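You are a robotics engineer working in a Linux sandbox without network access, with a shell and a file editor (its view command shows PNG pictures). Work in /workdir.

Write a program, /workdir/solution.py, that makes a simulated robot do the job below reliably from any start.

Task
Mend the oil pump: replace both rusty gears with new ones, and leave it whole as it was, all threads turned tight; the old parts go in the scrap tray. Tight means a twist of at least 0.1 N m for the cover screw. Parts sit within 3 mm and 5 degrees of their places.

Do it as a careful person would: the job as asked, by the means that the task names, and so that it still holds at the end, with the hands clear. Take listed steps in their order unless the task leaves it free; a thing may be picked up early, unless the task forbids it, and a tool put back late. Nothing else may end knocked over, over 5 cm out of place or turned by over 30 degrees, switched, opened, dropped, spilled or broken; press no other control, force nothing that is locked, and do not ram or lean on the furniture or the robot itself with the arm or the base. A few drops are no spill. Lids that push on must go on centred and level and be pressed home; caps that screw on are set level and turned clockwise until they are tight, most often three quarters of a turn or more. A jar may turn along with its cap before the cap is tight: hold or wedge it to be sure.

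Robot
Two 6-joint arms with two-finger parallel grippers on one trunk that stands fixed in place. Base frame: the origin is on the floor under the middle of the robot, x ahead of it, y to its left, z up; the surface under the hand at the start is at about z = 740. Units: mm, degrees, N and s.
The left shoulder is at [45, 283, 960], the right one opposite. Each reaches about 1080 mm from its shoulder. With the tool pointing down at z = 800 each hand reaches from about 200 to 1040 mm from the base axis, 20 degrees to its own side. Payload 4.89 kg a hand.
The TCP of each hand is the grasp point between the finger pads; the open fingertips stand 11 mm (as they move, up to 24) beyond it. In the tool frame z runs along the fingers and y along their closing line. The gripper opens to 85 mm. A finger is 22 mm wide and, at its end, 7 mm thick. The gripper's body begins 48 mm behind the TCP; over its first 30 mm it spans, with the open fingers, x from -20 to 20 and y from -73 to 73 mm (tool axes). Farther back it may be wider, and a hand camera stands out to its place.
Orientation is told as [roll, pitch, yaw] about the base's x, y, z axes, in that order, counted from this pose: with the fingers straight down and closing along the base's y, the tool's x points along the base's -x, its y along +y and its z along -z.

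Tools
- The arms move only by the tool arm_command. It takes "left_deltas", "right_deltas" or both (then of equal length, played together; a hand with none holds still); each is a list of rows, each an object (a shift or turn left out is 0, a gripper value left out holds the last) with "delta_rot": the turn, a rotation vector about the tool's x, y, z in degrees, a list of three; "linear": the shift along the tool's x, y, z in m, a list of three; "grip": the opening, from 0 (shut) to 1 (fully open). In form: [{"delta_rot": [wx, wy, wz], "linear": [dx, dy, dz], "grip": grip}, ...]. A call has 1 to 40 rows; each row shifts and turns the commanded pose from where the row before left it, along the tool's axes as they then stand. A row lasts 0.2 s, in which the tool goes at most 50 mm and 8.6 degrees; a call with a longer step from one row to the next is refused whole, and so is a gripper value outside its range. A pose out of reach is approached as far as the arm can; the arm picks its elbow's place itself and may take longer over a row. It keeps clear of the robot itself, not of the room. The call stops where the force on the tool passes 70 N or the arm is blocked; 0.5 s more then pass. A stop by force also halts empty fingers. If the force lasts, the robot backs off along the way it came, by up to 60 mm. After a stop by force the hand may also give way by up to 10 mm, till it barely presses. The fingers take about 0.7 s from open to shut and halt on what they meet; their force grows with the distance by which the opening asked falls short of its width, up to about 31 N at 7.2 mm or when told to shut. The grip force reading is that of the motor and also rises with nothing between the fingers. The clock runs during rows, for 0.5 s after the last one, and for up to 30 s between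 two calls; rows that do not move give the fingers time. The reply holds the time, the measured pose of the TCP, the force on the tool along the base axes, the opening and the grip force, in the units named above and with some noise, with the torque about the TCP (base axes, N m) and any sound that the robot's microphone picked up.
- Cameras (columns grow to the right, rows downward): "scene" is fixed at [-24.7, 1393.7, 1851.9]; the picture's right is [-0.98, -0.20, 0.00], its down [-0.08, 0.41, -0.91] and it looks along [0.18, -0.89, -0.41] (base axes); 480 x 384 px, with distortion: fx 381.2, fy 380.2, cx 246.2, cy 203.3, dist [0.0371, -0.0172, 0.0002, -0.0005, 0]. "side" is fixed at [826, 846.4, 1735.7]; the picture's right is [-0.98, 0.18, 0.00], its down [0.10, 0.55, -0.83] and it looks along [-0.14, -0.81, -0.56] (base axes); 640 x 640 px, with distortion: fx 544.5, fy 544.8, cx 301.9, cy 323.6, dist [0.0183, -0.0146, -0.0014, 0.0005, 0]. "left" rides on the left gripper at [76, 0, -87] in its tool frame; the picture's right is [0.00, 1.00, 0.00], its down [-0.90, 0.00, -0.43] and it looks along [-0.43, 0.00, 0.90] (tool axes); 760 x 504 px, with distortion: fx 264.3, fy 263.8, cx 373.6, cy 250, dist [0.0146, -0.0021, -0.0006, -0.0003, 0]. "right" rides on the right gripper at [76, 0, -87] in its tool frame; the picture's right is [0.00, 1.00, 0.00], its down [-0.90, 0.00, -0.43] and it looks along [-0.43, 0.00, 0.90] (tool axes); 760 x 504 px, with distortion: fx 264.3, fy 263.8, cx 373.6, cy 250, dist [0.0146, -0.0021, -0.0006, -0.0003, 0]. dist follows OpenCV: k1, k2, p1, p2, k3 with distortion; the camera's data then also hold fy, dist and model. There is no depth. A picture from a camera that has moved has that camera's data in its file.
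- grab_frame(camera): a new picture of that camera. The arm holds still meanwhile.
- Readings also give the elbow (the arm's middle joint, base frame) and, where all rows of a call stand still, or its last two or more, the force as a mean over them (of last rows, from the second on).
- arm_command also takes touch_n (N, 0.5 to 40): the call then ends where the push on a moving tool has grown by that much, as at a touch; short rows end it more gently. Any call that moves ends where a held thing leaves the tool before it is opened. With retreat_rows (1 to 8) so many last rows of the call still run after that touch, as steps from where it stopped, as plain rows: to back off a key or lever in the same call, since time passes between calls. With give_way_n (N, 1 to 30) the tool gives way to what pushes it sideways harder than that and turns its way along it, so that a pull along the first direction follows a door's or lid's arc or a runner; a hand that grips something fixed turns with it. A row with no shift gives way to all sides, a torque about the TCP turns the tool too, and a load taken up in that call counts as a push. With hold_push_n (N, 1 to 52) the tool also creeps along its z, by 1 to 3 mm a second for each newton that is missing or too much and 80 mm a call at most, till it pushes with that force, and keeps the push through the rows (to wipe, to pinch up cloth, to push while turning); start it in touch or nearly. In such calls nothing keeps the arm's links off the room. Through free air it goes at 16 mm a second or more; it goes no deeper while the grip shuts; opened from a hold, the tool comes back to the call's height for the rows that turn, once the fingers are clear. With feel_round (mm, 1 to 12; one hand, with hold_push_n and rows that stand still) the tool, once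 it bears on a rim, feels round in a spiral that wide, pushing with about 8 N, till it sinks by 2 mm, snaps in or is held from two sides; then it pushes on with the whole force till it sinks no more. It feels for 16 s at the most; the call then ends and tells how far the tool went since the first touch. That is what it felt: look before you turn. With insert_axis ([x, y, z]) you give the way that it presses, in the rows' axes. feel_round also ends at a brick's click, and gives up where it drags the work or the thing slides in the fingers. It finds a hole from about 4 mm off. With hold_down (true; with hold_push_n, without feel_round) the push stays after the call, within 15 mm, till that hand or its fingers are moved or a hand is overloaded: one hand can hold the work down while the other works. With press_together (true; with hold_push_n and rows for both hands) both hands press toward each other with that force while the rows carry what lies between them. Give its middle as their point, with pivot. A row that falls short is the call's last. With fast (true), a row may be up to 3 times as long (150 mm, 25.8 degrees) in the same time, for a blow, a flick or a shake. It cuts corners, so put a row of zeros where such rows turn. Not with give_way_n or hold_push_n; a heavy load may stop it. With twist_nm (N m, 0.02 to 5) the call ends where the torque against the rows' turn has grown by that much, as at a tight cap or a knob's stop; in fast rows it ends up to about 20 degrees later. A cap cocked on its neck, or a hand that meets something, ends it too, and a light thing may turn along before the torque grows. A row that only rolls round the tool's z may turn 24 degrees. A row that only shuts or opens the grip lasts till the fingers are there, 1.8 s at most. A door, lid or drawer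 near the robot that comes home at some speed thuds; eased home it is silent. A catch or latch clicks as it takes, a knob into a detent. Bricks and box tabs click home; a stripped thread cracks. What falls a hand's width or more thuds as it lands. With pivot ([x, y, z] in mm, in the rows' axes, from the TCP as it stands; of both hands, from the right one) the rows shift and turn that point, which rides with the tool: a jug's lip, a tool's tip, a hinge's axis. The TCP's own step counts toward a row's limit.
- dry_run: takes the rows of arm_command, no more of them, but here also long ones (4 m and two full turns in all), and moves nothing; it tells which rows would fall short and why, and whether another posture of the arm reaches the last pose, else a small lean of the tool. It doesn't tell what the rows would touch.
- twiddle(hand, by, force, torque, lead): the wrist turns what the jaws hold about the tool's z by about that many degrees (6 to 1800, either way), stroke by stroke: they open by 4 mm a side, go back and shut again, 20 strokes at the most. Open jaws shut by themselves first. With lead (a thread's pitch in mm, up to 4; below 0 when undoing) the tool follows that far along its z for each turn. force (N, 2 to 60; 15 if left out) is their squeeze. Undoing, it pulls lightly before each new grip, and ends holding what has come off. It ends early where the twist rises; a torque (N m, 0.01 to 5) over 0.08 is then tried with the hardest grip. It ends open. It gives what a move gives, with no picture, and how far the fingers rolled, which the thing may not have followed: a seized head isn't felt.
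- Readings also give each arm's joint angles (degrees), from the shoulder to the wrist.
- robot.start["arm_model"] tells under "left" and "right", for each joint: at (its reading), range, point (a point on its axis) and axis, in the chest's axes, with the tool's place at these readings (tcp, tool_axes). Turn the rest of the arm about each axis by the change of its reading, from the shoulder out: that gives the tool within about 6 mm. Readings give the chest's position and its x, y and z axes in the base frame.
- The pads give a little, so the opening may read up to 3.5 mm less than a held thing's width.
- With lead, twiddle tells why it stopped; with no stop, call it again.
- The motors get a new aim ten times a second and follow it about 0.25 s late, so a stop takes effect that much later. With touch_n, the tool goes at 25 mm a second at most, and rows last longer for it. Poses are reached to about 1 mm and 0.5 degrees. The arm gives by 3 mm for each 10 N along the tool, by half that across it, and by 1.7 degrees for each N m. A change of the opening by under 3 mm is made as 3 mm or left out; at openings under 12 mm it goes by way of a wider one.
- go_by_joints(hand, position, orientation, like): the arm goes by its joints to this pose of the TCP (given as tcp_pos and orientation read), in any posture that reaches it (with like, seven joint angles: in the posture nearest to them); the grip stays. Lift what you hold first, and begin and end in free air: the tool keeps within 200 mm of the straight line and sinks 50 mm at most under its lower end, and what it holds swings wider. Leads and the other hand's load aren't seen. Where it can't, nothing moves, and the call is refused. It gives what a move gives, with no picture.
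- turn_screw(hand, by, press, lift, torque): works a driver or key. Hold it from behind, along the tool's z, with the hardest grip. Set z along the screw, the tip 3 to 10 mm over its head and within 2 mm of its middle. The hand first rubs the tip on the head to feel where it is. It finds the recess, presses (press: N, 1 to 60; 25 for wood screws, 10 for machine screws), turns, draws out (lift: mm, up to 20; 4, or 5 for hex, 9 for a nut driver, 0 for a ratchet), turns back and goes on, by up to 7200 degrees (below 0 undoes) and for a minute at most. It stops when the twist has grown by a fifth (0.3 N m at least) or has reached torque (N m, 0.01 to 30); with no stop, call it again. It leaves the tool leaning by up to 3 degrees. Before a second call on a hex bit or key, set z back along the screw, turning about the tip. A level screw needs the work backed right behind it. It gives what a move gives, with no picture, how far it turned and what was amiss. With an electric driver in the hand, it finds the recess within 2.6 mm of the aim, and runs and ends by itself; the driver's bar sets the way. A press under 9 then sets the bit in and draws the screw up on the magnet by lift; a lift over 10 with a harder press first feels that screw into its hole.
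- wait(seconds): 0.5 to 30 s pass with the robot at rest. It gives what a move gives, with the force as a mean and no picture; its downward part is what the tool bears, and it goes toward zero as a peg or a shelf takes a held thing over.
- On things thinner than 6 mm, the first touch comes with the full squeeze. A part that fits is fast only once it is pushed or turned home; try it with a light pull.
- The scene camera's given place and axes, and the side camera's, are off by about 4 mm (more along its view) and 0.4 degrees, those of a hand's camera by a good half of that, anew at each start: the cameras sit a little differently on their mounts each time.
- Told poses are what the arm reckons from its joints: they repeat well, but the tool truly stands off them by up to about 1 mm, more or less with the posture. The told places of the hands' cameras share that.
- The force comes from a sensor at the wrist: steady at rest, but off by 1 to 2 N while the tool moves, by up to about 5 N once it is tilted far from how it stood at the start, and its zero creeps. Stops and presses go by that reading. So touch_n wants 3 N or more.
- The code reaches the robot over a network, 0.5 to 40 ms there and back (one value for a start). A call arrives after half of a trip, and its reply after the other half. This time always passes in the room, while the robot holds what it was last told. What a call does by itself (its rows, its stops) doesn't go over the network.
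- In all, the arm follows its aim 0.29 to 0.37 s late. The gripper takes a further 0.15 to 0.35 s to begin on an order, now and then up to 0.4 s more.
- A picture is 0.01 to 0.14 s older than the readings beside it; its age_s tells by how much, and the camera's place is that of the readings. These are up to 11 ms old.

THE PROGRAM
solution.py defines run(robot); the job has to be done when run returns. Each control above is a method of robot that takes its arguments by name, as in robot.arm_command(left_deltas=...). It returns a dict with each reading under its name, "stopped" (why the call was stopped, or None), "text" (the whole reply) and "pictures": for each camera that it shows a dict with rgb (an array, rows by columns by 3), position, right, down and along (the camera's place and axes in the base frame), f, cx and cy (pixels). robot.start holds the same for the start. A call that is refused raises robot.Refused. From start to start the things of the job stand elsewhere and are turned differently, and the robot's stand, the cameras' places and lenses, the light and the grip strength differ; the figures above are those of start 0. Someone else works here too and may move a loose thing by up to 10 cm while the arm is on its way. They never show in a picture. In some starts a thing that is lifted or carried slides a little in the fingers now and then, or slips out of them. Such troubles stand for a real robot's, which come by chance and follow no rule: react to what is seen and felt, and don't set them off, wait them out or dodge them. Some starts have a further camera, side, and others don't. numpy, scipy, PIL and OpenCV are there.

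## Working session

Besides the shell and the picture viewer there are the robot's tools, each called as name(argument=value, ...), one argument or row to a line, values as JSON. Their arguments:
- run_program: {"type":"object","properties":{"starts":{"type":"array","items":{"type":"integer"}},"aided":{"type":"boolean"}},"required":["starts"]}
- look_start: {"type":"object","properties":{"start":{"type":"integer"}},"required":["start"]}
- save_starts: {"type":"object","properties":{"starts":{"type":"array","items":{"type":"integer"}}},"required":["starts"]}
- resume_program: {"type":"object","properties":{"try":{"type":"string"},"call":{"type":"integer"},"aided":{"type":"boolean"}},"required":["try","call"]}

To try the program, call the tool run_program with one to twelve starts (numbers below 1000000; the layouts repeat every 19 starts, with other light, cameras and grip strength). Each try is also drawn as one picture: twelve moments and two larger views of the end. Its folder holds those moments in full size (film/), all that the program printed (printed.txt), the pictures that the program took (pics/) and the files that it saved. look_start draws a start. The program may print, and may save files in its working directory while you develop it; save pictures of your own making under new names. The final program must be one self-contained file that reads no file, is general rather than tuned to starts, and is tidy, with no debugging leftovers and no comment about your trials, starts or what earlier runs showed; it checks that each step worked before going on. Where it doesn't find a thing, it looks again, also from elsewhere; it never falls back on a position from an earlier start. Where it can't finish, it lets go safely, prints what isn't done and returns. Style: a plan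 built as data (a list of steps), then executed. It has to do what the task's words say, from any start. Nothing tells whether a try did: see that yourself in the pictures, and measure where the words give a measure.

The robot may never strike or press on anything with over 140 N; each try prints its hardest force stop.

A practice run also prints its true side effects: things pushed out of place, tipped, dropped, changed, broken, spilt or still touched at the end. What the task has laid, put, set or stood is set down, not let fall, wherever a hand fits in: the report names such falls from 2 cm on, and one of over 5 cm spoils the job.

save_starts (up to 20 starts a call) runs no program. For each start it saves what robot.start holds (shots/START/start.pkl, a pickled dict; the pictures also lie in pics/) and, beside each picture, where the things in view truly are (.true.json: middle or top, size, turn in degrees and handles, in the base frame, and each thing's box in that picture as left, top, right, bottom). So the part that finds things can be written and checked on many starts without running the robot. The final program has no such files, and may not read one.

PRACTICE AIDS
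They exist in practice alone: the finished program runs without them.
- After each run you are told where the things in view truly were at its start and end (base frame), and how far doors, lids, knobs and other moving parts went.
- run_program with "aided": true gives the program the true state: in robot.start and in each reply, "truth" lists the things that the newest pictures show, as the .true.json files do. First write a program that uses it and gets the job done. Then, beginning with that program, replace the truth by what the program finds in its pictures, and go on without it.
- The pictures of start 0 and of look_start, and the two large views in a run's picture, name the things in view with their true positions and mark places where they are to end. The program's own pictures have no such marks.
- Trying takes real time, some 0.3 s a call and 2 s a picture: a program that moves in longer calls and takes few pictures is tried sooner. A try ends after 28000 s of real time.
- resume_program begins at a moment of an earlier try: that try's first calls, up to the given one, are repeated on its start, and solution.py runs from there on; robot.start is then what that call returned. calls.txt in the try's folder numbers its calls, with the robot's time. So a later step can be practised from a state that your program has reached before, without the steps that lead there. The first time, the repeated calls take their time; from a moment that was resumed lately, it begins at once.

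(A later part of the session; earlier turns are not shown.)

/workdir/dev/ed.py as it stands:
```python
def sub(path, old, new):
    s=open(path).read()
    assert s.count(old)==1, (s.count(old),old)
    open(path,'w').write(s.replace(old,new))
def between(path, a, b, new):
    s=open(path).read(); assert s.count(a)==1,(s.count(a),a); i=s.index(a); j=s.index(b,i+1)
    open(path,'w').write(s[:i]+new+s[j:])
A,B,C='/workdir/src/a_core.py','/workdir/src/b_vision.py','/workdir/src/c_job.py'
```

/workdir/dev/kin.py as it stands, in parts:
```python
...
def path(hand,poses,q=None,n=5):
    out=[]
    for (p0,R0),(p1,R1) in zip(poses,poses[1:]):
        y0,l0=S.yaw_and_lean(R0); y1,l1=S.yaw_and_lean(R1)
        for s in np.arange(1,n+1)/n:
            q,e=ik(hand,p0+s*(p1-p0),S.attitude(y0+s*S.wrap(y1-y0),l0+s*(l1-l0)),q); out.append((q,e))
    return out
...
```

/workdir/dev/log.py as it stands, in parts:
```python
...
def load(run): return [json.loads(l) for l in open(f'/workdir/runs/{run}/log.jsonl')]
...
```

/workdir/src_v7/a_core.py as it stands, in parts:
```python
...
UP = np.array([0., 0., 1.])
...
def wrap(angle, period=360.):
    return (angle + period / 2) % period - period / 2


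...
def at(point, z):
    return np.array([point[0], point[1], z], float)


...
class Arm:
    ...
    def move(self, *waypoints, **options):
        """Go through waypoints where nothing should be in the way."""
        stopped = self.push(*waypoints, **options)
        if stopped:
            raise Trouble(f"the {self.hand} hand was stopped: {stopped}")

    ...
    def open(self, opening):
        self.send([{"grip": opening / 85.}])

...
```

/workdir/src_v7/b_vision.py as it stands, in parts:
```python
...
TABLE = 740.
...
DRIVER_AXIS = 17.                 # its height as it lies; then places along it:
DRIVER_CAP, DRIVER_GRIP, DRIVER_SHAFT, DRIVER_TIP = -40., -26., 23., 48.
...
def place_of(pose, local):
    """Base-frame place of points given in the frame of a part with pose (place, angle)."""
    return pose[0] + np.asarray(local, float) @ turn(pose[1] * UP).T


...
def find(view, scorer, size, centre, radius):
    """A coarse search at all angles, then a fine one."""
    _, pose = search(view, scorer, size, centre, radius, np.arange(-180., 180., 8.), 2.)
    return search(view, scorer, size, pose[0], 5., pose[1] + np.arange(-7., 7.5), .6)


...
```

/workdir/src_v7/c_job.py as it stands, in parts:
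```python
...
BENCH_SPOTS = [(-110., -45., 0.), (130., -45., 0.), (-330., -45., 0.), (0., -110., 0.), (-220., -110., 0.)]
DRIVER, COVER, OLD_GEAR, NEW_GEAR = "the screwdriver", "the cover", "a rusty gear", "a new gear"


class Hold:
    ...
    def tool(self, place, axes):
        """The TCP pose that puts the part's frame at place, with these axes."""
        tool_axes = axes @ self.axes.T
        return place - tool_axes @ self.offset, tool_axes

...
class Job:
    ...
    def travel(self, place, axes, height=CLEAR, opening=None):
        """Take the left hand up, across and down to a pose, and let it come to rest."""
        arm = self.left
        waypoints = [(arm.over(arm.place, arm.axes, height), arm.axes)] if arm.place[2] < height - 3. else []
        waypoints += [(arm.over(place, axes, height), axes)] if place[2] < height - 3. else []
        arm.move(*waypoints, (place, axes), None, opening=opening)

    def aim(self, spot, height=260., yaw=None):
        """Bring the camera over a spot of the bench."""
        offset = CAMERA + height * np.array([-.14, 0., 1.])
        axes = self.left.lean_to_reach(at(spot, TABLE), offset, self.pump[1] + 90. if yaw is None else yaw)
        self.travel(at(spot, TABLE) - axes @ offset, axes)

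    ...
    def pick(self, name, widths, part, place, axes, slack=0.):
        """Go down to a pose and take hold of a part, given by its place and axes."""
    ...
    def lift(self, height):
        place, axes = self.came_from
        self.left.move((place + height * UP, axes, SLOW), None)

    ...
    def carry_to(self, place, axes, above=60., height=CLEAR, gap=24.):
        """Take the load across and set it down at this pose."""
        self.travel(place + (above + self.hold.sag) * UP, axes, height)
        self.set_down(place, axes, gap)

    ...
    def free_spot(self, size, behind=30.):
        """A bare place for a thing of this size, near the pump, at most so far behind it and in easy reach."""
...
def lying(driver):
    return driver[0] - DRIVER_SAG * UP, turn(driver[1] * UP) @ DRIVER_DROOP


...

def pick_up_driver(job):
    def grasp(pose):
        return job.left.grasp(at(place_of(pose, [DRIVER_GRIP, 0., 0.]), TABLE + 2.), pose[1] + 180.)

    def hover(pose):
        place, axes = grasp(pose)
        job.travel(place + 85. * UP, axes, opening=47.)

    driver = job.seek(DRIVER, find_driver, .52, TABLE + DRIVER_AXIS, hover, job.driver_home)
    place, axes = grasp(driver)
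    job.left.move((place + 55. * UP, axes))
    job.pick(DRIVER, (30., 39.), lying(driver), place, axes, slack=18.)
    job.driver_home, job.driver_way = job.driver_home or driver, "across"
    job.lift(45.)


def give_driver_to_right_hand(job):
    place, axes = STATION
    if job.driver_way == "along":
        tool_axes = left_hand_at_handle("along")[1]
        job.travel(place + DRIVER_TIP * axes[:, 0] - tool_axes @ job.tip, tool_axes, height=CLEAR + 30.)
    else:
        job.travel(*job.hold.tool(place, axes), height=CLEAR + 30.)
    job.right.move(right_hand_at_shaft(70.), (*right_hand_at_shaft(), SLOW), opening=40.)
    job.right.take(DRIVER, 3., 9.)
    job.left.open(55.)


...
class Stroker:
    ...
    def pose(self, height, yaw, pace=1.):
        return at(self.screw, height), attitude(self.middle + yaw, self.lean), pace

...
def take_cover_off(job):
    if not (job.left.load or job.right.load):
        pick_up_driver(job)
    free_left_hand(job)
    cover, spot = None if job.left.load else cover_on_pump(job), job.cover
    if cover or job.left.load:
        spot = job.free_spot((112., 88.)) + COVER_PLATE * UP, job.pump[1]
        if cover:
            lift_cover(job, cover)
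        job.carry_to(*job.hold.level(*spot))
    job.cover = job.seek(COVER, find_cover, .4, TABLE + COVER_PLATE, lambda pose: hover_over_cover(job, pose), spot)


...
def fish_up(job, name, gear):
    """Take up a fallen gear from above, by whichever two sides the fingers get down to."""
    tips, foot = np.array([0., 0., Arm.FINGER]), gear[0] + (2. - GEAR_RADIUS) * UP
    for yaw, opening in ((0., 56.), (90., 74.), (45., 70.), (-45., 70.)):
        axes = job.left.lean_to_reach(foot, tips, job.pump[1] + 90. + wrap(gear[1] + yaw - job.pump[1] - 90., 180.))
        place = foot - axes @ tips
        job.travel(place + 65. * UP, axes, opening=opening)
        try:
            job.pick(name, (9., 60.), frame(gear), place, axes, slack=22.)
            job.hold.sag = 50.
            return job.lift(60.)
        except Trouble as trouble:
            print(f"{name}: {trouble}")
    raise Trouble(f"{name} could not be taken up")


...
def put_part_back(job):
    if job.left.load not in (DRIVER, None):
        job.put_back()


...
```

```bash
cd /workdir; python3 dev/log.py 054_start723 10 40 | cut -c1-200; python3 - <<'E'
import sys; sys.path.insert(0,'/workdir/dev')
import log, numpy as np
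last=None
for d in log.load('054_start708'):
    for t in d.get('truth',[]):
        if t[0]=='screw block':
            if last is None or np.linalg.norm(np.subtract(t[1],last))>1.5: print(d['n'],d['where'][-4:],t)
            last=t[1]
E
```

```text
10    pic find_the_pump>look
      # calibrate [-1.16 0.28 7.83 0.1  0.09 0.09] (([760.82, -2.73, 798. ]), (-134.62324906804136)) 0.15
11 17 aim>travel [834.3  79.9 913. ] [  0   0 -45] F [-0.1 -0.5  0.1] w 85.2 85.2 
12    pic er>seek>sightings>look_at>look
      # find_driver 0.8524456 (([836.86, 208.57, 757. ]), (-137.0))
13 21 hover>travel [855.3 226.  851.9] [ 0  0 43] F [-0.2 -0.6  1.2] w 47.3 85.2 
14    pic river>pick_up_driver>seek>look
      # find_driver 0.860851 (([837.46, 207.77, 757. ]), (-138.0))
15 22 hold_driver>pick_up_driver [856.7 224.9 820.5] [ 0  0 42] F [ 0.2 -1.   0.3] w 47.3 85.2 
16 25 pick_up_driver>pick>approach [856.9 224.9 764.5] [ 0  0 42] F [ 0.2 -0.6  0.6] w 47.3 85.2 drv[26.8  0.   8.5]y-137t0 
17 27 ld_driver>pick_up_driver>pick>take [856.9 224.8 764.7] [ 0  0 42] F [ 0.2 -1.1  1. ] w 35.5 85.2 drv[26.7  0.1  8.8]y-138t0 
18 29 pick_up_driver>lift [856.6 225.  810.8] [ 0  0 42] F [-0.3 -0.6 -1.7] w 35.5 85.2 drv[27.3  0.5  8.9]y-138t0 
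19 33 give_driver_to_right_hand>travel [636.   14.  985.5] [-62 -53   5] F [-1.  -1.  -0.1] w 35.5 85.2 drv[26.4 -0.1  8.9]y-175t74 
20 36 d_driver>give_driver_to_right_hand [636.   14.1 985.3] [-62 -52   5] F [-0.4 -1.6  0.4] w 35.5 40.1 drv[27.   0.3  9.3]y-175t73 
21 38 ver>give_driver_to_right_hand>take [635.8  14.3 985.4] [-62 -52   5] F [-1.3 -0.2  0.9] w 35.5 5.5 drv[26.8 -0.2  8. ]y-176t73 
22 39 ver>give_driver_to_right_hand>open [635.9  14.3 985.4] [-62 -52   5] F [-0.7 -1.   0.6] w 55.7 5.5 drv[26.8 -0.3  8. ]y-176t72 
23 40 e_driver_from_right_hand>grip>open [635.9  14.3 985.4] [-62 -52   5] F [-0.3 -1.1  0.8] w 55.7 5.5 drv[26.8 -0.3  8. ]y-176t72 
24 43 take_driver_from_right_hand>grip [639.6   6.7 981.3] [-34  11 -58] F [-0.8  0.   0.4] w 55.7 5.5 drv[ 4.4 -0.7 25.1]y-176t72 
25 44 grip>settle [638.7   5.6 980.5] [-33  11 -58] F [-0.8  0.2  0.8] w 55.7 5.5 drv[ 4.8 -0.1 23.8]y-176t72 
26 46 e_driver_from_right_hand>grip>take [638.8   5.7 980.6] [-33  11 -58] F [-0.6  0.1  1.1] w 35.5 5.5 drv[ 4.7 -0.2 23.9]y-176t72 
27 47 e_driver_from_right_hand>grip>open [638.8   5.7 980.6] [-33  11 -58] F [-1.1  0.   0.5] w 55.2 5.5 drv[ 4.7 -0.2 23.9]y-176t72 
28 49 take_driver_from_right_hand>grip [639.9   6.9 980.8] [-35  -6 -83] F [-1.  -0.1  0.5] w 55.2 5.5 drv[ 3.  -3.3 24.9]y-176t72 
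29 50 grip>settle [639.4   5.8 980.8] [-35  -6 -83] F [-1.2  0.3  0.6] w 55.2 5.5 drv[ 4.  -2.8 24.5]y-176t72 
30 52 e_driver_from_right_hand>grip>take [639.1   5.7 981.6] [-35  -6 -83] F [0.  0.3 0.6] w 35.5 5.5 drv[ 4.2 -2.1 24.9]y-176t72 
31 53 e_driver_from_right_hand>grip>open [639.1   5.6 981.5] [-35  -6 -84] F [-0.6  0.1  0.2] w 55.2 5.5 drv[ 4.1 -2.2 24.9]y-176t72 
32 54 take_driver_from_right_hand>grip [639.1   6.7 981.3] [-35   3 -71] F [-1.2  0.3  0.6] w 55.2 5.5 drv[ 3.7 -1.6 24.8]y-176t72 
33 56 e_driver_from_right_hand>grip>take [639.    6.7 980.9] [-35   3 -71] F [-1.1 -0.4  0.2] w 35.5 5.5 drv[ 3.7 -1.7 24.4]y-175t72 
34 57 e_driver_from_right_hand>grip>open [639.1   6.7 980.8] [-35   3 -71] F [-1.6 -0.1 -0.2] w 55.7 5.5 drv[ 3.7 -1.8 24.4]y-175t72 
35 59 take_driver_from_right_hand>grip [639.1   6.3 981. ] [-30  19 -45] F [-0.4 -0.6  0.5] w 55.7 5.5 drv[ 4.2  0.8 24.5]y-175t72 
36 60 e_driver_from_right_hand>grip>take [639.2   6.5 981.1] [-30  19 -45] F [-0.5  0.4  0.5] w 33.6 5.5 drv[ 4.1  0.6 24.7]y-175t71 
37 62 er_from_right_hand>part_hands>open [639.1   6.3 980.9] [-30  19 -45] F [-0.4 -0.2  0. ] w 33.6 40.1 drv[ 3.3  0.5 25.4]y-175t72 
38 64 _driver_from_right_hand>part_hands [639.2   6.3 980.8] [-30  19 -45] F [-0.6  0.1  0.5] w 33.6 40.1 drv[ 3.4  0.4 25.4]y-175t72 
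39 66 measure_tip>travel [760.9  -3.4 905.8] [  0   0 -45] F [-0.2 -0.7  0.1] w 33.6 40.1 drv[ 4.3  0.3 24.8]y120t83 
40 69 _driver_on_screw>measure_tip>lower [760.6  -3.5 895. ] [  0   0 -45] F [ 0.2 -0.5  0.8] w 33.6 40.1 drv[ 4.2  0.6 25. ]y120t83 stopped in row 11 (left hand): the force on the tool changed by as 
1 ['travel:750', 'move:248', 'push:244', 'send:228'] ['screw block', [844.0, 131.0, 747.0], -138.0, 0]
193 ['travel:750', 'move:248', 'push:244', 'send:228'] ['screw block', [877.0, 154.0, 747.0], -141.0, 0]
```

```bash
cd /workdir; for s in 719 713; do echo $s; awk '{d=$2-p; p=$2; if($4=="grab_frame") printf "[%s]\n", $1; else printf "%s:%.1f ", $1,d}' runs/053_start$s/calls.txt | head -$([ $s = 719 ] && echo 18 || echo 42); done; cut -f1,2 runs/054_start719/states.txt | head -7
```

```text
719
1:3.0 [2]
3:6.7 [4]
5:1.9 [6]
7:1.9 [8]
9:1.9 [10]
11:2.8 [12]
13:4.0 [14]
15:1.6 16:3.0 17:1.8 18:1.6 19:4.2 20:3.6 21:1.4 22:1.1 23:0.8 24:3.4 25:0.8 26:1.4 27:1.4 28:1.6 29:2.0 30:1.2 31:1.2 32:2.0 33:1.2 34:1.6 35:1.9 36:1.2 37:1.0 38:1.4 39:1.4 40:2.8 41:2.0 42:3.2 43:1.0 [44]
45:2.7 46:1.2 47:4.0 48:1.2 49:5.0 50:2.8 51:7.4 52:2.8 53:7.4 54:2.8 55:7.4 56:2.8 57:7.4 58:2.8 59:7.4 60:2.7 61:7.4 62:2.9 63:7.5 64:3.0 65:7.3 66:2.8 67:3.8 68:3.2 69:3.3 70:1.0 [71]
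72:2.7 73:1.2 74:4.3 75:1.1 76:5.0 77:2.8 78:7.4 79:2.4 80:1.2 81:4.0 82:1.5 83:5.0 84:2.8 85:7.5 86:2.8 87:7.4 88:2.8 89:3.8 90:1.4 91:3.0 92:3.9 93:1.0 [94]
95:2.7 96:1.2 97:4.4 98:5.1 99:2.8 100:7.4 101:2.8 102:7.4 103:2.9 104:7.4 105:2.8 106:7.4 107:2.8 108:7.3 109:4.8 110:2.7 111:5.2 112:2.8 113:7.5 114:2.8 115:7.6 116:2.8 117:7.4 118:2.8 119:3.8 120:1.4 121:3.8 122:3.8 123:1.4 124:1.2 125:1.4 126:1.0 127:2.8 128:1.0 129:3.0 [130]
131:3.0 132:1.2 133:1.0 134:0.7 135:2.0 136:1.2 137:1.6 138:1.8 139:1.2 140:1.2 141:2.0 142:1.2 143:1.6 144:1.1 145:1.4 146:1.6 147:2.2 148:1.4 149:2.8 150:2.2 151:4.0 152:1.0 [153]
154:2.7 155:1.2 156:3.3 157:1.2 158:3.4 159:1.2 160:2.9 161:1.2 162:2.7 163:1.2 164:2.4 165:1.2 166:2.3 167:1.2 168:3.3 169:1.2 170:2.1 171:5.0 172:3.1 173:7.4 174:2.8 175:3.8 176:3.2 177:3.3 178:1.0 [179]
180:2.7 181:1.2 182:4.3 183:1.3 184:5.0 185:2.7 186:7.4 187:2.8 188:7.4 189:2.8 190:7.6 191:3.0 192:7.4 193:2.8 194:7.5 195:2.8 196:7.4 197:2.8 198:7.4 199:3.0 200:7.4 201:2.8 202:3.8 203:3.8 204:3.8 205:1.4 206:1.2 207:1.4 208:1.0 209:2.8 210:2.6 [211]
212:3.4 [213]
214:2.2 [215]
216:3.4 [217]
218:2.6 [219]
713
1:2.3 [2]
3:6.8 [4]
5:1.9 [6]
7:1.9 [8]
9:2.0 [10]
11:2.7 [12]
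13:4.4 [14]
15:1.6 16:3.1 17:1.9 18:1.6 19:4.1 20:3.7 21:1.4 22:1.3 23:0.8 24:3.3 25:1.5 26:1.4 27:1.7 28:0.9 29:1.9 30:1.2 31:1.3 32:1.2 33:1.5 34:1.7 35:1.9 36:1.4 37:3.0 38:2.1 39:3.1 40:1.1 [41]
42:2.8 43:1.2 44:4.3 45:1.2 46:5.0 47:2.9 48:7.7 49:3.0 50:7.5 51:2.8 52:7.5 53:2.9 54:7.4 55:2.9 56:7.5 57:2.8 58:7.5 59:2.9 60:7.4 61:2.9 62:3.9 63:3.2 64:3.3 65:1.1 [66]
67:2.8 68:1.2 69:4.3 70:1.3 71:5.1 72:2.8 73:7.5 74:2.9 75:7.4 76:2.9 77:7.5 78:2.8 79:7.5 80:2.8 81:7.6 82:2.9 83:7.5 84:2.8 85:7.5 86:2.8 87:7.5 88:2.9 89:3.8 90:3.3 91:3.4 92:1.1 [93]
94:2.8 95:1.2 96:4.3 97:5.1 98:2.9 99:7.5 100:2.9 101:7.4 102:2.9 103:7.5 104:3.0 105:7.5 106:2.8 107:7.5 108:2.9 109:7.4 110:2.9 111:7.5 112:2.8 113:7.5 114:2.8 115:3.9 116:3.7 117:3.8 118:1.5 119:1.3 120:1.2 121:1.4 122:2.8 123:2.7 [124]
125:3.2 [126]
127:2.3 [128]
129:3.4 [130]
131:2.7 [132]
133:2.4 134:2.6 135:2.1 136:2.2 137:1.4 138:1.7 139:2.5 140:2.8 141:3.1 [142]
143:3.0 144:1.5 145:1.1 146:0.8 147:1.5 148:1.5 149:2.8 150:2.1 151:3.5 152:1.1 [153]
154:2.7 155:1.3 156:2.7 157:5.0 158:2.9 159:7.4 160:2.5 161:1.3 162:1.8 163:5.1 164:2.8 165:3.9 166:3.3 167:3.3 168:1.1 [169]
170:2.7 171:1.3 172:2.7 173:1.1 174:5.1 175:2.9 176:7.5 177:2.8 178:3.9 179:3.2 180:3.3 181:1.0 [182]
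183:2.8 184:1.3 185:2.6 186:2.0 187:5.1 188:2.8 189:7.5 190:2.9 191:7.4 192:3.0 193:7.5 194:2.9 195:3.8 196:1.5 197:3.1 198:4.4 199:1.1 [200]
201:2.7 202:1.3 203:3.0 204:1.3 205:3.0 206:1.3 207:3.0 208:1.3 209:2.5 210:1.2 211:2.5 212:1.3 213:2.4 214:1.3 215:2.5 216:1.2 217:2.0 218:5.1 219:2.9 220:7.4 221:2.9 222:7.5 223:2.9 224:3.9 225:3.8 226:3.9 227:1.5 228:1.4 229:1.3 230:1.1 231:2.8 232:2.7 [233]
234:3.4 [235]
236:2.4 [237]
238:3.4 [239]
240:2.8 [241]
242:2.3 243:2.6 244:1.5 245:2.1 246:1.3 247:1.9 248:1.0 [249]
250:3.4 [251]
252:2.4 [253]
254:3.4 [255]
256:2.8 [257]
258:2.4 259:2.6 260:2.1 261:2.0 262:1.3 263:1.2 264:2.5 265:2.9 266:3.0 [267]
268:3.1 269:1.5 270:1.0 271:0.9 272:2.1 273:1.5 274:2.8 275:2.1 276:3.2 277:1.0 [278]
279:2.7 280:1.3 281:3.0 282:1.2 283:5.1 284:1.4 285:4.0 286:2.9 287:5.1 288:2.8 289:7.5 290:2.9 291:3.8 292:3.3 293:3.4 294:1.1 [295]
296:2.7 297:1.3 298:2.5 299:1.2 300:2.4 301:1.3 302:2.4 303:1.3 304:5.3 305:1.3 306:5.4 307:2.9 308:7.4 309:2.9 310:3.9 311:3.2 312:3.4 313:1.0 [314]
315:2.7 316:1.3 317:2.8 318:1.1 319:5.1 320:1.5 321:2.6 322:3.9 323:1.3 324:1.2 325:1.5 326:1.0 327:3.1 328:1.1 329:3.0 [330]
331:3.0 332:1.3 333:1.1 334:2.1 335:1.2 336:1.7 337:0.9 338:1.2 339:1.3 340:1.2 341:0.9 342:2.1 343:1.5 344:1.6 345:1.5 346:1.5 347:2.0 348:0.9 349:1.9 350:1.4 351:2.9 352:2.5 353:3.5 354:1.1 [355]
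356:2.9 357:1.3 358:3.4 359:1.2 360:3.4 361:1.2 362:2.6 363:1.2 364:2.6 365:1.3 366:2.5 367:1.2 368:2.5 369:1.2 370:2.8 371:1.2 372:2.1 373:5.0 374:4.7 375:2.8 376:5.4 377:3.1 378:7.4 379:4.6 380:2.9 381:5.0 382:2.9 383:7.5 384:2.8 385:7.5 386:2.8 387:7.5 388:2.9 389:3.8 390:3.7 391:3.9 392:1.4 393:1.3 394:1.2 395:1.1 396:2.9 397:2.6 [398]
399:3.2 [400]
401:2.3 [402]
403:3.5 [404]
405:2.8 [406]
407:2.3 408:2.7 409:1.4 410:2.1 411:1.2 412:2.1 413:2.3 414:4.8 415:1.5 416:1.7 417:1.6 [418]
0	find the pump
10	take up the screwdriver
44	undo screw 1
71	undo screw 2
98	undo screw 3
125	take the cover off
154	find the scrap tray
```

```bash
cd /workdir; python3 dev/build.py from 054_start713 "take the cover off" to "take the cover off"
```

```text
resume 054_start713 call 128
UNDEFINED x in top
UNDEFINED i in top
unused reach in calibrate
unused heads in misses
```

resume_program(
  try="053_start713",
  call=115,
  aided=true,
)

```text
start 713: the program ran to its end; ended at 860 s after 198 calls; force stops 0; side effects: pump driver is still touched; picture: runs/055_start713/film.png
truly, at the start (base frame, mm): new gear middle [974.0, 139.0, 768.0], turned 20.0 degrees; new gear middle [699.0, 85.0, 768.0], turned 6.0 degrees; pump cover middle [725.0, -38.0, 810.0], turned -135.0 degrees; cover screw middle [738.0, 7.0, 800.0], turned -135.0 degrees; cover screw middle [770.0, -26.0, 800.0], turned -135.0 degrees; cover screw middle [697.0, -66.0, 800.0], turned -135.0 degrees; scrap tray top [548.0, -155.0, 744.0], turned -112.0 degrees; scrap tray middle [548.0, -155.0, 755.0], turned -112.0 degrees; leaflet middle [860.0, -192.0, 873.0], turned -132.0 degrees; stubby screwdriver middle [791.0, 211.0, 756.0], turned -121.0 degrees; screw block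 middle [823.0, 107.0, 747.0], turned -131.0 degrees
truly, at the end (base frame, mm): new gear middle [974.0, 139.0, 768.0], turned 20.0 degrees; new gear middle [699.0, 85.0, 768.0], turned 6.0 degrees; pump cover middle [634.0, 26.0, 752.0], turned -135.0 degrees; cover screw middle [645.0, 70.0, 750.0], turned -171.0 degrees; cover screw middle [678.0, 37.0, 750.0], turned 99.0 degrees; cover screw middle [605.0, -2.0, 750.0], turned -88.0 degrees; rusty gear middle [739.0, -24.0, 784.0], turned -135.0 degrees; rusty gear middle [718.0, -46.0, 784.0], turned -117.0 degrees; scrap tray top [548.0, -155.0, 744.0], turned -112.0 degrees; stubby screwdriver middle [635.0, -327.0, 981.0], turned 154.0 degrees; scrap tray middle [548.0, -155.0, 755.0], turned -112.0 degrees; screw block middle [823.0, 107.0, 747.0], turned -131.0 degrees; gear block middle [891.0, 64.0, 755.0], turned -135.0 degrees; leaflet middle [860.0, -192.0, 873.0], turned -132.0 degrees; precombustion cup middle [940.0, 333.0, 749.0], turned -75.0 degrees
take the cover off: the cover is stuck
   at call 151 t 430
take the cover off: the cover slipped out of the left hand
   at call 220 t 600
take the cover off: the cover is stuck
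   at call 237 t 627
The pump is mended.
calls 326 real 716 s
```

```bash
cd /workdir; python3 - <<'E'
import sys; sys.path.insert(0,'/workdir/dev')
import log, numpy as np
notes={}
for l in open('runs/055_start713/notes.txt'):
    if l[0].isdigit(): notes.setdefault(int(l.split()[0]),[]).append(l.rstrip().split(' ',1)[1])
for d in log.load('055_start713'):
    if 'left_tcp_pos' not in d: continue
    w=[x.split(':')[0] for x in d['where'] if x.split(':')[0] not in ('send','push','move')]
    if not any(k in w for k in('stroke','leave','lift_cover','come')): continue
    s=[(t[1][2],t[2],t[3]) for t in d['truth'] if t[0]=='cover screw']; c=[(t[1],t[2],t[3]) for t in d['truth'] if t[0]=='pump cover']
    print(d['n'],d['step'][-7:],w[-2:],'z%.1f'%d['left_tcp_pos'][2],d['left_ft_force'],s,c if 'lift_cover' in w else '',(d['stopped'] or '')[17:60],[x[:14]+x[x.find('twist'):][:11] for x in notes.get(d['n'],[]) if x.startswith('feel')])
E
```

```text
146 ver off ['lift_cover', 'travel'] z875.6 [0.4, 0.4, 0.6] [(806.0, -151.0, 0), (806.0, 126.0, 0), (806.0, 115.0, 0)] [([725.0, -38.0, 810.0], -135.0, 0)]  []
147 ver off ['pick', 'approach'] z831.2 [0.2, -0.1, 0.4] [(806.0, -151.0, 0), (806.0, 126.0, 0), (806.0, 115.0, 0)] [([725.0, -38.0, 810.0], -135.0, 0)]  []
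148 ver off ['pick', 'take'] z831.2 [0.4, -0.2, 0.5] [(806.0, -151.0, 0), (806.0, 126.0, 0), (806.0, 115.0, 0)] [([725.0, -38.0, 810.0], -135.0, 0)]  []
149 ver off ['take_cover_off', 'lift_cover'] z838.7 [0.6, -0.2, -1.4] [(806.0, -152.0, 0), (806.0, 126.0, 0), (810.0, 115.0, 3)] [([726.0, -38.0, 817.0], -135.0, 3)] (left hand): the force on the tool changed  []
150 ver off ['take_cover_off', 'lift_cover'] z833.1 [-1.2, -0.1, 4.2] [(806.0, -152.0, 0), (806.0, 126.0, 0), (806.0, 115.0, 0)] [([726.0, -38.0, 812.0], -135.0, 2)]  []
151 ver off ['lift_cover', 'open'] z832.7 [0.3, -0.4, 0.8] [(806.0, -152.0, 0), (806.0, 126.0, 0), (806.0, 115.0, 0)] [([726.0, -38.0, 810.0], -135.0, 0)]  []
166 screw 1 ['come', 'travel'] z887.6 [0.3, -0.1, 0.8] [(806.0, -152.0, 0), (806.0, 126.0, 0), (806.0, 115.0, 0)]   []
167 screw 1 ['feel_for_hole', 'hover'] z888.4 [0.2, 0.1, 0.7] [(806.0, -152.0, 0), (806.0, 126.0, 0), (806.0, 115.0, 0)]   []
168 screw 1 ['feel_for_hole', 'lower'] z883.3 [0.6, 0.2, 2.8] [(806.0, -152.0, 0), (806.0, 126.0, 0), (806.0, 115.0, 0)]   ['feel z 813.90 twist 0.02 ']
169 screw 1 ['stroke', 'follow'] z882.1 [0.1, 0.1, 2.6] [(806.0, -116.0, 0), (806.0, 126.0, 0), (806.0, 115.0, 0)]   ['feel z 812.70 twist -0.00']
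170 screw 1 ['stroke', 'follow'] z882.2 [0.0, 0.4, 4.4] [(806.0, 110.0, 0), (806.0, 126.0, 0), (806.0, 115.0, 0)]   ['feel z 812.80 twist -0.00']
171 screw 1 ['stroke', 'follow'] z882.2 [0.1, 0.6, 7.7] [(806.0, 162.0, 0), (806.0, 126.0, 0), (806.0, 115.0, 0)]   ['feel z 812.80 twist -0.00']
172 screw 1 ['stroke', 'follow'] z882.2 [0.4, 0.7, 5.5] [(806.0, 29.0, 0), (806.0, 126.0, 0), (806.0, 115.0, 0)]   ['feel z 812.80 twist -0.01']
173 screw 1 ['undo_screw', 'leave'] z888.8 [0.8, -0.2, -0.4] [(806.0, 33.0, 0), (806.0, 126.0, 0), (806.0, 115.0, 0)]   []
178 screw 2 ['come', 'travel'] z888.2 [0.5, 0.1, 0.5] [(806.0, 33.0, 0), (806.0, 126.0, 0), (806.0, 115.0, 0)]   []
179 screw 2 ['feel_for_hole', 'hover'] z887.8 [0.1, 0.1, 0.4] [(806.0, 33.0, 0), (806.0, 126.0, 0), (806.0, 115.0, 0)]   []
180 screw 2 ['feel_for_hole', 'lower'] z883.3 [0.2, 1.2, 3.1] [(806.0, 33.0, 0), (806.0, 126.0, 0), (806.0, 115.0, 0)]   ['feel z 814.10 twist -0.01']
181 screw 2 ['stroke', 'follow'] z882.3 [0.3, 0.5, 4.6] [(806.0, 33.0, 0), (806.0, 158.0, 0), (806.0, 115.0, 0)]   ['feel z 813.10 twist -0.02']
182 screw 2 ['stroke', 'follow'] z882.2 [0.4, -0.2, 4.4] [(806.0, 33.0, 0), (806.0, 24.0, 0), (806.0, 115.0, 0)]   ['feel z 813.00 twist -0.02']
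183 screw 2 ['stroke', 'follow'] z882.4 [1.3, 0.1, 2.8] [(806.0, 33.0, 0), (806.0, 68.0, 0), (806.0, 115.0, 0)]   ['feel z 813.20 twist -0.02']
184 screw 2 ['stroke', 'follow'] z882.3 [0.5, 0.2, 5.1] [(806.0, 33.0, 0), (806.0, -66.0, 0), (806.0, 115.0, 0)]   ['feel z 813.10 twist -0.02']
185 screw 2 ['undo_screw', 'leave'] z888.5 [0.9, -0.2, 0.2] [(806.0, 33.0, 0), (806.0, -59.0, 0), (806.0, 115.0, 0)]   []
190 screw 3 ['come', 'travel'] z888.5 [0.5, -0.1, 0.8] [(806.0, 33.0, 0), (806.0, -59.0, 0), (806.0, 115.0, 0)]   []
191 screw 3 ['feel_for_hole', 'hover'] z887.6 [0.3, 0.1, 1.0] [(806.0, 33.0, 0), (806.0, -59.0, 0), (806.0, 115.0, 0)]   []
192 screw 3 ['feel_for_hole', 'lower'] z882.3 [0.3, -0.3, 1.0] [(806.0, 33.0, 0), (806.0, -59.0, 0), (806.0, 110.0, 0)]   []
193 screw 3 ['come', 'lower'] z882.3 [0.6, -0.3, 0.9] [(806.0, 33.0, 0), (806.0, -59.0, 0), (806.0, 110.0, 0)]  (left hand): the force on the tool changed  ['feel z 813.10 twist -0.01']
194 screw 3 ['stroke', 'follow'] z882.3 [-0.6, 0.3, 3.6] [(806.0, 33.0, 0), (806.0, -59.0, 0), (806.0, 152.0, 0)]   ['feel z 813.10 twist -0.02']
195 screw 3 ['stroke', 'follow'] z882.2 [-0.2, 0.4, 5.0] [(806.0, 33.0, 0), (806.0, -59.0, 0), (806.0, 18.0, 0)]   ['feel z 813.00 twist -0.04']
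196 screw 3 ['stroke', 'follow'] z882.1 [-0.9, 0.1, 8.0] [(806.0, 33.0, 0), (806.0, -59.0, 0), (806.0, 63.0, 0)]   ['feel z 812.90 twist -0.03']
197 screw 3 ['stroke', 'follow'] z882.1 [0.5, 0.2, 6.1] [(806.0, 33.0, 0), (806.0, -59.0, 0), (806.0, -71.0, 0)]   ['feel z 812.90 twist -0.02']
198 screw 3 ['undo_screw', 'leave'] z888.7 [0.4, -0.4, 0.0] [(806.0, 33.0, 0), (806.0, -59.0, 0), (806.0, -66.0, 0)]   []
216 ver off ['lift_cover', 'travel'] z876.2 [0.1, 0.0, 0.8] [(806.0, 33.0, 0), (806.0, -59.0, 0), (806.0, -66.0, 0)] [([726.0, -38.0, 810.0], -135.0, 0)]  []
217 ver off ['pick', 'approach'] z830.6 [0.9, -0.3, 0.9] [(806.0, 33.0, 0), (806.0, -59.0, 0), (806.0, -66.0, 0)] [([726.0, -38.0, 810.0], -135.0, 0)]  []
218 ver off ['pick', 'take'] z830.6 [-0.4, 0.7, 0.5] [(806.0, 33.0, 0), (806.0, -59.0, 0), (806.0, -66.0, 0)] [([725.0, -38.0, 810.0], -135.0, 0)]  []
219 ver off ['take_cover_off', 'lift_cover'] z842.0 [0.4, -0.6, -1.1] [(812.0, 33.0, 1), (812.0, -59.0, 1), (811.0, -66.0, 1)] [([726.0, -38.0, 821.0], -135.0, 1)]  []
220 ver off ['lift_cover', 'lift'] z861.7 [0.1, -0.7, 0.1] [(806.0, 26.0, 0), (806.0, -51.0, 0), (806.0, -62.0, 0)] [([725.0, -38.0, 810.0], -135.0, 0)] (left hand): the held thing left the tool;  []
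232 ver off ['lift_cover', 'travel'] z875.9 [-0.2, 0.0, 0.6] [(806.0, 26.0, 0), (806.0, -51.0, 0), (806.0, -62.0, 0)] [([725.0, -38.0, 810.0], -135.0, 0)]  []
233 ver off ['pick', 'approach'] z830.6 [0.3, -0.2, 0.5] [(806.0, 26.0, 0), (806.0, -51.0, 0), (806.0, -62.0, 0)] [([725.0, -38.0, 810.0], -135.0, 0)]  []
234 ver off ['pick', 'take'] z830.7 [0.5, 0.2, 0.8] [(806.0, 26.0, 0), (806.0, -51.0, 0), (806.0, -62.0, 0)] [([725.0, -38.0, 810.0], -135.0, 0)]  []
235 ver off ['take_cover_off', 'lift_cover'] z836.7 [0.1, -0.8, -3.5] [(806.0, 26.0, 0), (806.0, -51.0, 1), (806.0, -62.0, 0)] [([725.0, -38.0, 816.0], -135.0, 1)] (left hand): the force on the tool changed  []
236 ver off ['take_cover_off', 'lift_cover'] z831.1 [-2.1, -0.1, 0.5] [(806.0, 26.0, 0), (806.0, -51.0, 0), (806.0, -62.0, 0)] [([726.0, -38.0, 810.0], -135.0, 0)]  []
237 ver off ['lift_cover', 'open'] z831.2 [0.2, 0.2, 0.9] [(806.0, 26.0, 0), (806.0, -51.0, 0), (806.0, -62.0, 0)] [([726.0, -38.0, 810.0], -135.0, 0)]  []
253 screw 1 ['come', 'travel'] z884.0 [0.2, -0.1, 0.8] [(806.0, 26.0, 0), (806.0, -51.0, 0), (806.0, -62.0, 0)]   []
254 screw 1 ['feel_for_hole', 'hover'] z883.8 [0.1, -0.3, 0.5] [(806.0, 26.0, 0), (806.0, -51.0, 0), (806.0, -62.0, 0)]   []
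255 screw 1 ['feel_for_hole', 'lower'] z879.1 [0.6, 1.2, 0.8] [(806.0, 26.0, 0), (806.0, -51.0, 0), (806.0, -62.0, 0)]  (left hand): the force on the tool changed  []
256 screw 1 ['come', 'lower'] z877.9 [0.1, 0.9, 1.3] [(806.0, 26.0, 0), (806.0, -51.0, 0), (806.0, -62.0, 0)]  (left hand): the force on the tool changed  ['feel z 812.90 twist 0.00 ']
257 screw 1 ['stroke', 'follow'] z877.0 [-1.0, -1.2, 0.5] [(806.0, 20.0, 0), (806.0, -51.0, 0), (806.0, -62.0, 0)]   (left hand): the torque grew by the amount ['feel z 812.00 twist -0.02']
258 screw 1 ['stroke', 'follow'] z878.5 [-2.3, 0.2, 6.3] [(806.0, 20.0, 0), (806.0, -51.0, 0), (806.0, -62.0, 0)]   ['feel z 813.51 twist -0.01']
259 screw 1 ['stroke', 'follow'] z876.2 [-2.1, 1.1, 4.8] [(805.0, -176.0, 0), (806.0, -51.0, 0), (806.0, -62.0, 0)]   ['feel z 811.20 twist 0.00 ']
260 screw 1 ['stroke', 'follow'] z876.3 [-0.3, 1.1, 7.7] [(806.0, -130.0, 0), (806.0, -51.0, 0), (806.0, -62.0, 0)]   ['feel z 811.33 twist -0.02']
261 screw 1 ['stroke', 'follow'] z876.7 [-0.3, 1.7, 6.8] [(806.0, 95.0, 0), (806.0, -51.0, 0), (806.0, -62.0, 0)]   ['feel z 811.71 twist -0.02']
262 screw 1 ['stroke', 'follow'] z876.9 [0.4, 1.9, 7.7] [(806.0, 137.0, 0), (806.0, -51.0, 0), (806.0, -62.0, 0)]   ['feel z 811.90 twist 0.00 ']
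263 screw 1 ['stroke', 'follow'] z876.9 [0.9, 1.6, 5.8] [(806.0, 2.0, 0), (806.0, -51.0, 0), (806.0, -62.0, 0)]   ['feel z 811.91 twist -0.01']
264 screw 1 ['stroke', 'follow'] z876.9 [1.8, -0.1, 5.0] [(806.0, 47.0, 0), (806.0, -51.0, 0), (806.0, -62.0, 0)]   ['feel z 811.90 twist 0.00 ']
265 screw 1 ['stroke', 'follow'] z876.9 [-0.1, 1.8, 5.0] [(806.0, -88.0, 0), (806.0, -51.0, 0), (806.0, -62.0, 0)]   ['feel z 811.90 twist -0.03']
266 screw 1 ['stroke', 'follow'] z876.8 [1.2, 0.9, 6.3] [(806.0, -43.0, 0), (806.0, -51.0, 0), (806.0, -62.0, 0)]   ['feel z 811.81 twist -0.01']
267 screw 1 ['stroke', 'follow'] z876.8 [-0.5, 1.6, 5.9] [(806.0, -179.0, 0), (806.0, -51.0, 0), (806.0, -62.0, 0)]   ['feel z 811.80 twist -0.01']
268 screw 1 ['undo_screw', 'leave'] z883.2 [0.0, -0.7, -0.1] [(806.0, -171.0, 0), (806.0, -51.0, 0), (806.0, -62.0, 0)]   []
273 screw 2 ['come', 'travel'] z882.3 [-0.1, -0.1, 0.7] [(806.0, -171.0, 0), (806.0, -51.0, 0), (806.0, -62.0, 0)]   []
274 screw 2 ['feel_for_hole', 'hover'] z883.2 [0.2, 0.0, 0.3] [(806.0, -171.0, 0), (806.0, -51.0, 0), (806.0, -62.0, 0)]   []
275 screw 2 ['feel_for_hole', 'lower'] z877.7 [-0.4, 0.4, 1.4] [(806.0, -171.0, 0), (806.0, -50.0, 0), (806.0, -62.0, 0)]   []
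276 screw 2 ['come', 'lower'] z877.7 [-0.1, 0.6, 0.7] [(806.0, -171.0, 0), (806.0, -50.0, 0), (806.0, -62.0, 0)]  (left hand): the force on the tool changed  ['feel z 813.80 twist -0.01']
277 screw 2 ['stroke', 'follow'] z877.6 [-0.1, -0.3, 3.4] [(806.0, -171.0, 0), (806.0, -13.0, 0), (806.0, -62.0, 0)]   ['feel z 813.70 twist -0.01']
278 screw 2 ['stroke', 'follow'] z876.8 [-1.3, 1.1, 3.6] [(806.0, -171.0, 0), (806.0, 178.0, 0), (806.0, -62.0, 0)]   ['feel z 812.90 twist -0.03']
279 screw 2 ['stroke', 'follow'] z876.4 [-0.2, 1.7, 6.1] [(806.0, -171.0, 0), (806.0, -135.0, 0), (806.0, -62.0, 0)]   ['feel z 812.50 twist -0.02']
280 screw 2 ['stroke', 'follow'] z876.6 [-0.9, 0.0, 6.6] [(806.0, -171.0, 0), (806.0, 91.0, 0), (806.0, -62.0, 0)]   ['feel z 812.70 twist -0.02']
281 screw 2 ['undo_screw', 'leave'] z883.0 [0.1, -1.0, -0.4] [(806.0, -171.0, 0), (806.0, 99.0, 0), (806.0, -62.0, 0)]   []
286 screw 3 ['come', 'travel'] z883.0 [0.5, -0.5, 0.4] [(806.0, -171.0, 0), (806.0, 99.0, 0), (806.0, -62.0, 0)]   []
287 screw 3 ['feel_for_hole', 'hover'] z882.7 [0.3, -0.1, 0.2] [(806.0, -171.0, 0), (806.0, 99.0, 0), (806.0, -62.0, 0)]   []
288 screw 3 ['feel_for_hole', 'lower'] z877.8 [0.7, 0.2, 1.6] [(806.0, -171.0, 0), (806.0, 99.0, 0), (806.0, -62.0, 0)]   []
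289 screw 3 ['come', 'lower'] z877.6 [0.7, 0.1, 0.8] [(806.0, -171.0, 0), (806.0, 99.0, 0), (806.0, -62.0, 0)]  (left hand): the force on the tool changed  ['feel z 813.70 twist -0.01']
290 screw 3 ['stroke', 'follow'] z876.7 [0.1, -0.7, 0.3] [(806.0, -171.0, 0), (806.0, 99.0, 0), (806.0, -61.0, 0)]   (left hand): the torque grew by the amount ['feel z 812.80 twist -0.01']
291 screw 3 ['stroke', 'follow'] z877.2 [-0.8, -0.3, 5.3] [(806.0, -171.0, 0), (806.0, 99.0, 0), (806.0, -62.0, 0)]   ['feel z 813.30 twist -0.01']
292 screw 3 ['stroke', 'follow'] z875.6 [-1.1, -0.6, 7.9] [(806.0, -171.0, 0), (806.0, 99.0, 0), (805.0, 76.0, 0)]   ['feel z 811.70 twist 0.01 ']
293 screw 3 ['stroke', 'follow'] z875.8 [-1.3, 1.2, 7.7] [(806.0, -171.0, 0), (806.0, 99.0, 0), (805.0, 129.0, 0)]   ['feel z 811.90 twist -0.01']
294 screw 3 ['stroke', 'follow'] z876.2 [-0.3, 0.8, 6.8] [(806.0, -171.0, 0), (806.0, 99.0, 0), (806.0, -5.0, 0)]   ['feel z 812.30 twist -0.03']
295 screw 3 ['stroke', 'follow'] z876.2 [1.2, 0.0, 7.6] [(806.0, -171.0, 0), (806.0, 99.0, 0), (806.0, 35.0, 0)]   ['feel z 812.30 twist -0.02']
296 screw 3 ['stroke', 'follow'] z876.2 [-0.7, -0.8, 7.4] [(806.0, -171.0, 0), (806.0, 99.0, 0), (806.0, -99.0, 0)]   ['feel z 812.30 twist -0.02']
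297 screw 3 ['undo_screw', 'leave'] z882.5 [0.3, -0.3, -0.2] [(806.0, -171.0, 0), (806.0, 99.0, 0), (806.0, -88.0, 0)]   []
315 ver off ['lift_cover', 'travel'] z875.6 [0.2, -0.2, 0.1] [(806.0, -171.0, 0), (806.0, 99.0, 0), (806.0, -88.0, 0)] [([726.0, -38.0, 810.0], -135.0, 0)]  []
316 ver off ['pick', 'approach'] z830.3 [-0.1, -0.4, 0.4] [(806.0, -171.0, 0), (806.0, 99.0, 0), (806.0, -88.0, 0)] [([726.0, -38.0, 810.0], -135.0, 0)]  []
317 ver off ['pick', 'take'] z830.4 [-0.2, -0.4, 0.5] [(806.0, -171.0, 0), (806.0, 99.0, 0), (806.0, -88.0, 0)] [([726.0, -38.0, 810.0], -135.0, 0)]  []
318 ver off ['take_cover_off', 'lift_cover'] z842.4 [-0.2, -0.3, -2.0] [(812.0, -171.0, 0), (812.0, 99.0, 0), (812.0, -88.0, 0)] [([726.0, -38.0, 822.0], -135.0, 0)]  []
319 ver off ['lift_cover', 'lift'] z861.0 [0.0, -0.5, -1.7] [(831.0, -171.0, 0), (831.0, 99.0, 0), (831.0, -88.0, 0)] [([726.0, -38.0, 841.0], -135.0, 0)]  []
```

```bash
cd /workdir; cat > /tmp/e.py <<'E'
import sys; sys.path.insert(0,'/workdir/dev')
from ed import *
between(C,'def pick_up_driver(job):','def give_driver_to_right_hand(job):','''def pull_driver_out(job, driver):
    """Take the screwdriver by its shaft and lay it in the open; gives its pose there."""
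    angle = driver[1] - wrap(driver[1] - job.pump[1], 180.)
    laid = job.free_spot((124., 64.), behind=-55.) + DRIVER_AXIS * UP, angle
    place, axes = job.left.grasp(at(place_of(driver, [DRIVER_SHAFT, 0., 0.]), TABLE + 2.), job.frontward(driver[1]))
    job.travel(place + 70. * UP, axes, opening=16.)
    job.pick(SHAFT, (3., 9.), lying(driver), place, axes)
    job.lift(60.)
    job.carry_to(*job.hold.tool(*lying(laid)), gap=10.)
    return laid


def pick_up_driver(job):
    def grasp(pose):
        return job.left.grasp(at(place_of(pose, [DRIVER_GRIP, 0., 0.]), TABLE + 2.), pose[1] + 180.)

    def hover(pose):
        place, axes = grasp(pose)
        job.travel(place + 85. * UP, axes, opening=47.)

    def seek(last_seen):
        return job.seek(DRIVER, find_driver, .52, TABLE + DRIVER_AXIS, hover, last_seen)

    def take(pose):
        place, axes = grasp(pose)
        job.left.move((place + 55. * UP, axes))
        job.pick(DRIVER, (30., 39.), lying(pose), place, axes, slack=18.)
        job.driver_home, job.driver_way = job.driver_home or pose, "across"

    put_part_back(job)
    driver = seek(job.driver_home)
    try:
        take(driver)
    except Trouble:     # there may be no room beside the handle
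        if not job.again:
            raise
        take(seek(pull_driver_out(job, seek(driver))))
    job.lift(45.)


''')
sub(C,'''DRIVER, COVER, OLD_GEAR, NEW_GEAR = "the screwdriver", "the cover", "a rusty gear", "a new gear"
''','''DRIVER, SHAFT = "the screwdriver", "the screwdriver's shaft"
COVER, OLD_GEAR, NEW_GEAR = "the cover", "a rusty gear", "a new gear"
''')
sub(C,'''    def aim(self, spot, height=260., yaw=None):''','''    def frontward(self, yaw):
        """Of this yaw and its opposite, the one that has the camera toward the bench's front."""
        return yaw + 180. * np.round((self.pump[1] + 90. - yaw) / 180.)

    def aim(self, spot, height=260., yaw=None):''')
sub(C,'''job.pump[1] + 90. + wrap(gear[1] + yaw - job.pump[1] - 90., 180.))''','''job.frontward(gear[1] + yaw))''')
sub(C,'''    if not (job.left.load or job.right.load):
        pick_up_driver(job)
''','''    if not job.right.load and job.left.load not in (DRIVER, COVER):
        pick_up_driver(job)
''')
E
python3 /tmp/e.py; cat > dev/x_home.py <<'E'
_i2=Job.__init__
def _i3(s,robot):
    _i2(s,robot); s.driver_home=(np.array([837.46,207.77,757.]),-138.)
Job.__init__=_i3
E
python3 dev/build.py from 054_start723 "take up the screwdriver" to "undo screw 1" exp dev/x_home.py
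```

```text
resume 054_start723 call 10
UNDEFINED x in top
UNDEFINED i in top
unused reach in calibrate
unused heads in misses
```

resume_program(
  try="053_start723",
  call=42,
  aided=true,
)

```text
start 723: the program ran to its end; ended at 481 s after 173 calls; force stops 0; side effects: pump driver is still touched; picture: runs/056_start723/film.png
truly, at the start (base frame, mm): new gear middle [708.0, 43.0, 768.0], turned -159.0 degrees; new gear middle [978.0, 203.0, 768.0], turned 134.0 degrees; pump cover middle [761.0, -3.0, 810.0], turned -135.0 degrees; cover screw middle [773.0, 42.0, 800.0], turned -135.0 degrees; cover screw middle [805.0, 9.0, 800.0], turned -135.0 degrees; cover screw middle [733.0, -31.0, 800.0], turned -135.0 degrees; scrap tray top [631.0, -123.0, 744.0], turned -139.0 degrees; scrap tray middle [631.0, -123.0, 755.0], turned -139.0 degrees; stubby screwdriver middle [837.0, 207.0, 756.0], turned -137.0 degrees; screw block middle [870.0, 156.0, 747.0], turned -135.0 degrees; leaflet middle [868.0, -171.0, 873.0], turned -136.0 degrees
truly, at the end (base frame, mm): new gear middle [708.0, 43.0, 768.0], turned -159.0 degrees; new gear middle [978.0, 203.0, 768.0], turned 134.0 degrees; pump cover middle [761.0, -3.0, 810.0], turned -135.0 degrees; cover screw middle [772.0, 42.0, 806.0], turned -82.0 degrees; cover screw middle [805.0, 9.0, 800.0], turned -135.0 degrees; cover screw middle [733.0, -31.0, 800.0], turned -135.0 degrees; scrap tray top [631.0, -123.0, 744.0], turned -139.0 degrees; stubby screwdriver middle [772.0, 39.0, 866.0], turned -73.0 degrees; screw block middle [870.0, 156.0, 747.0], turned -135.0 degrees; gear block middle [927.0, 110.0, 755.0], turned -140.0 degrees; leaflet middle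 [868.0, -171.0, 873.0], turned -136.0 degrees; scrap tray middle [631.0, -123.0, 755.0], turned -139.0 degrees; precombustion cup middle [975.0, 369.0, 749.0], turned -75.0 degrees
take up the screwdriver: something is in the hand's way
   at call 18 t 87
take up the screwdriver: something is in the hand's way
   at call 37 t 121
take up the screwdriver: something is in the hand's way
   at call 56 t 154
take up the screwdriver: something is in the hand's way
   at call 75 t 188
take up the screwdriver: something is in the hand's way
   at call 94 t 221
The pump is mended.
calls 183 real 546 s
```

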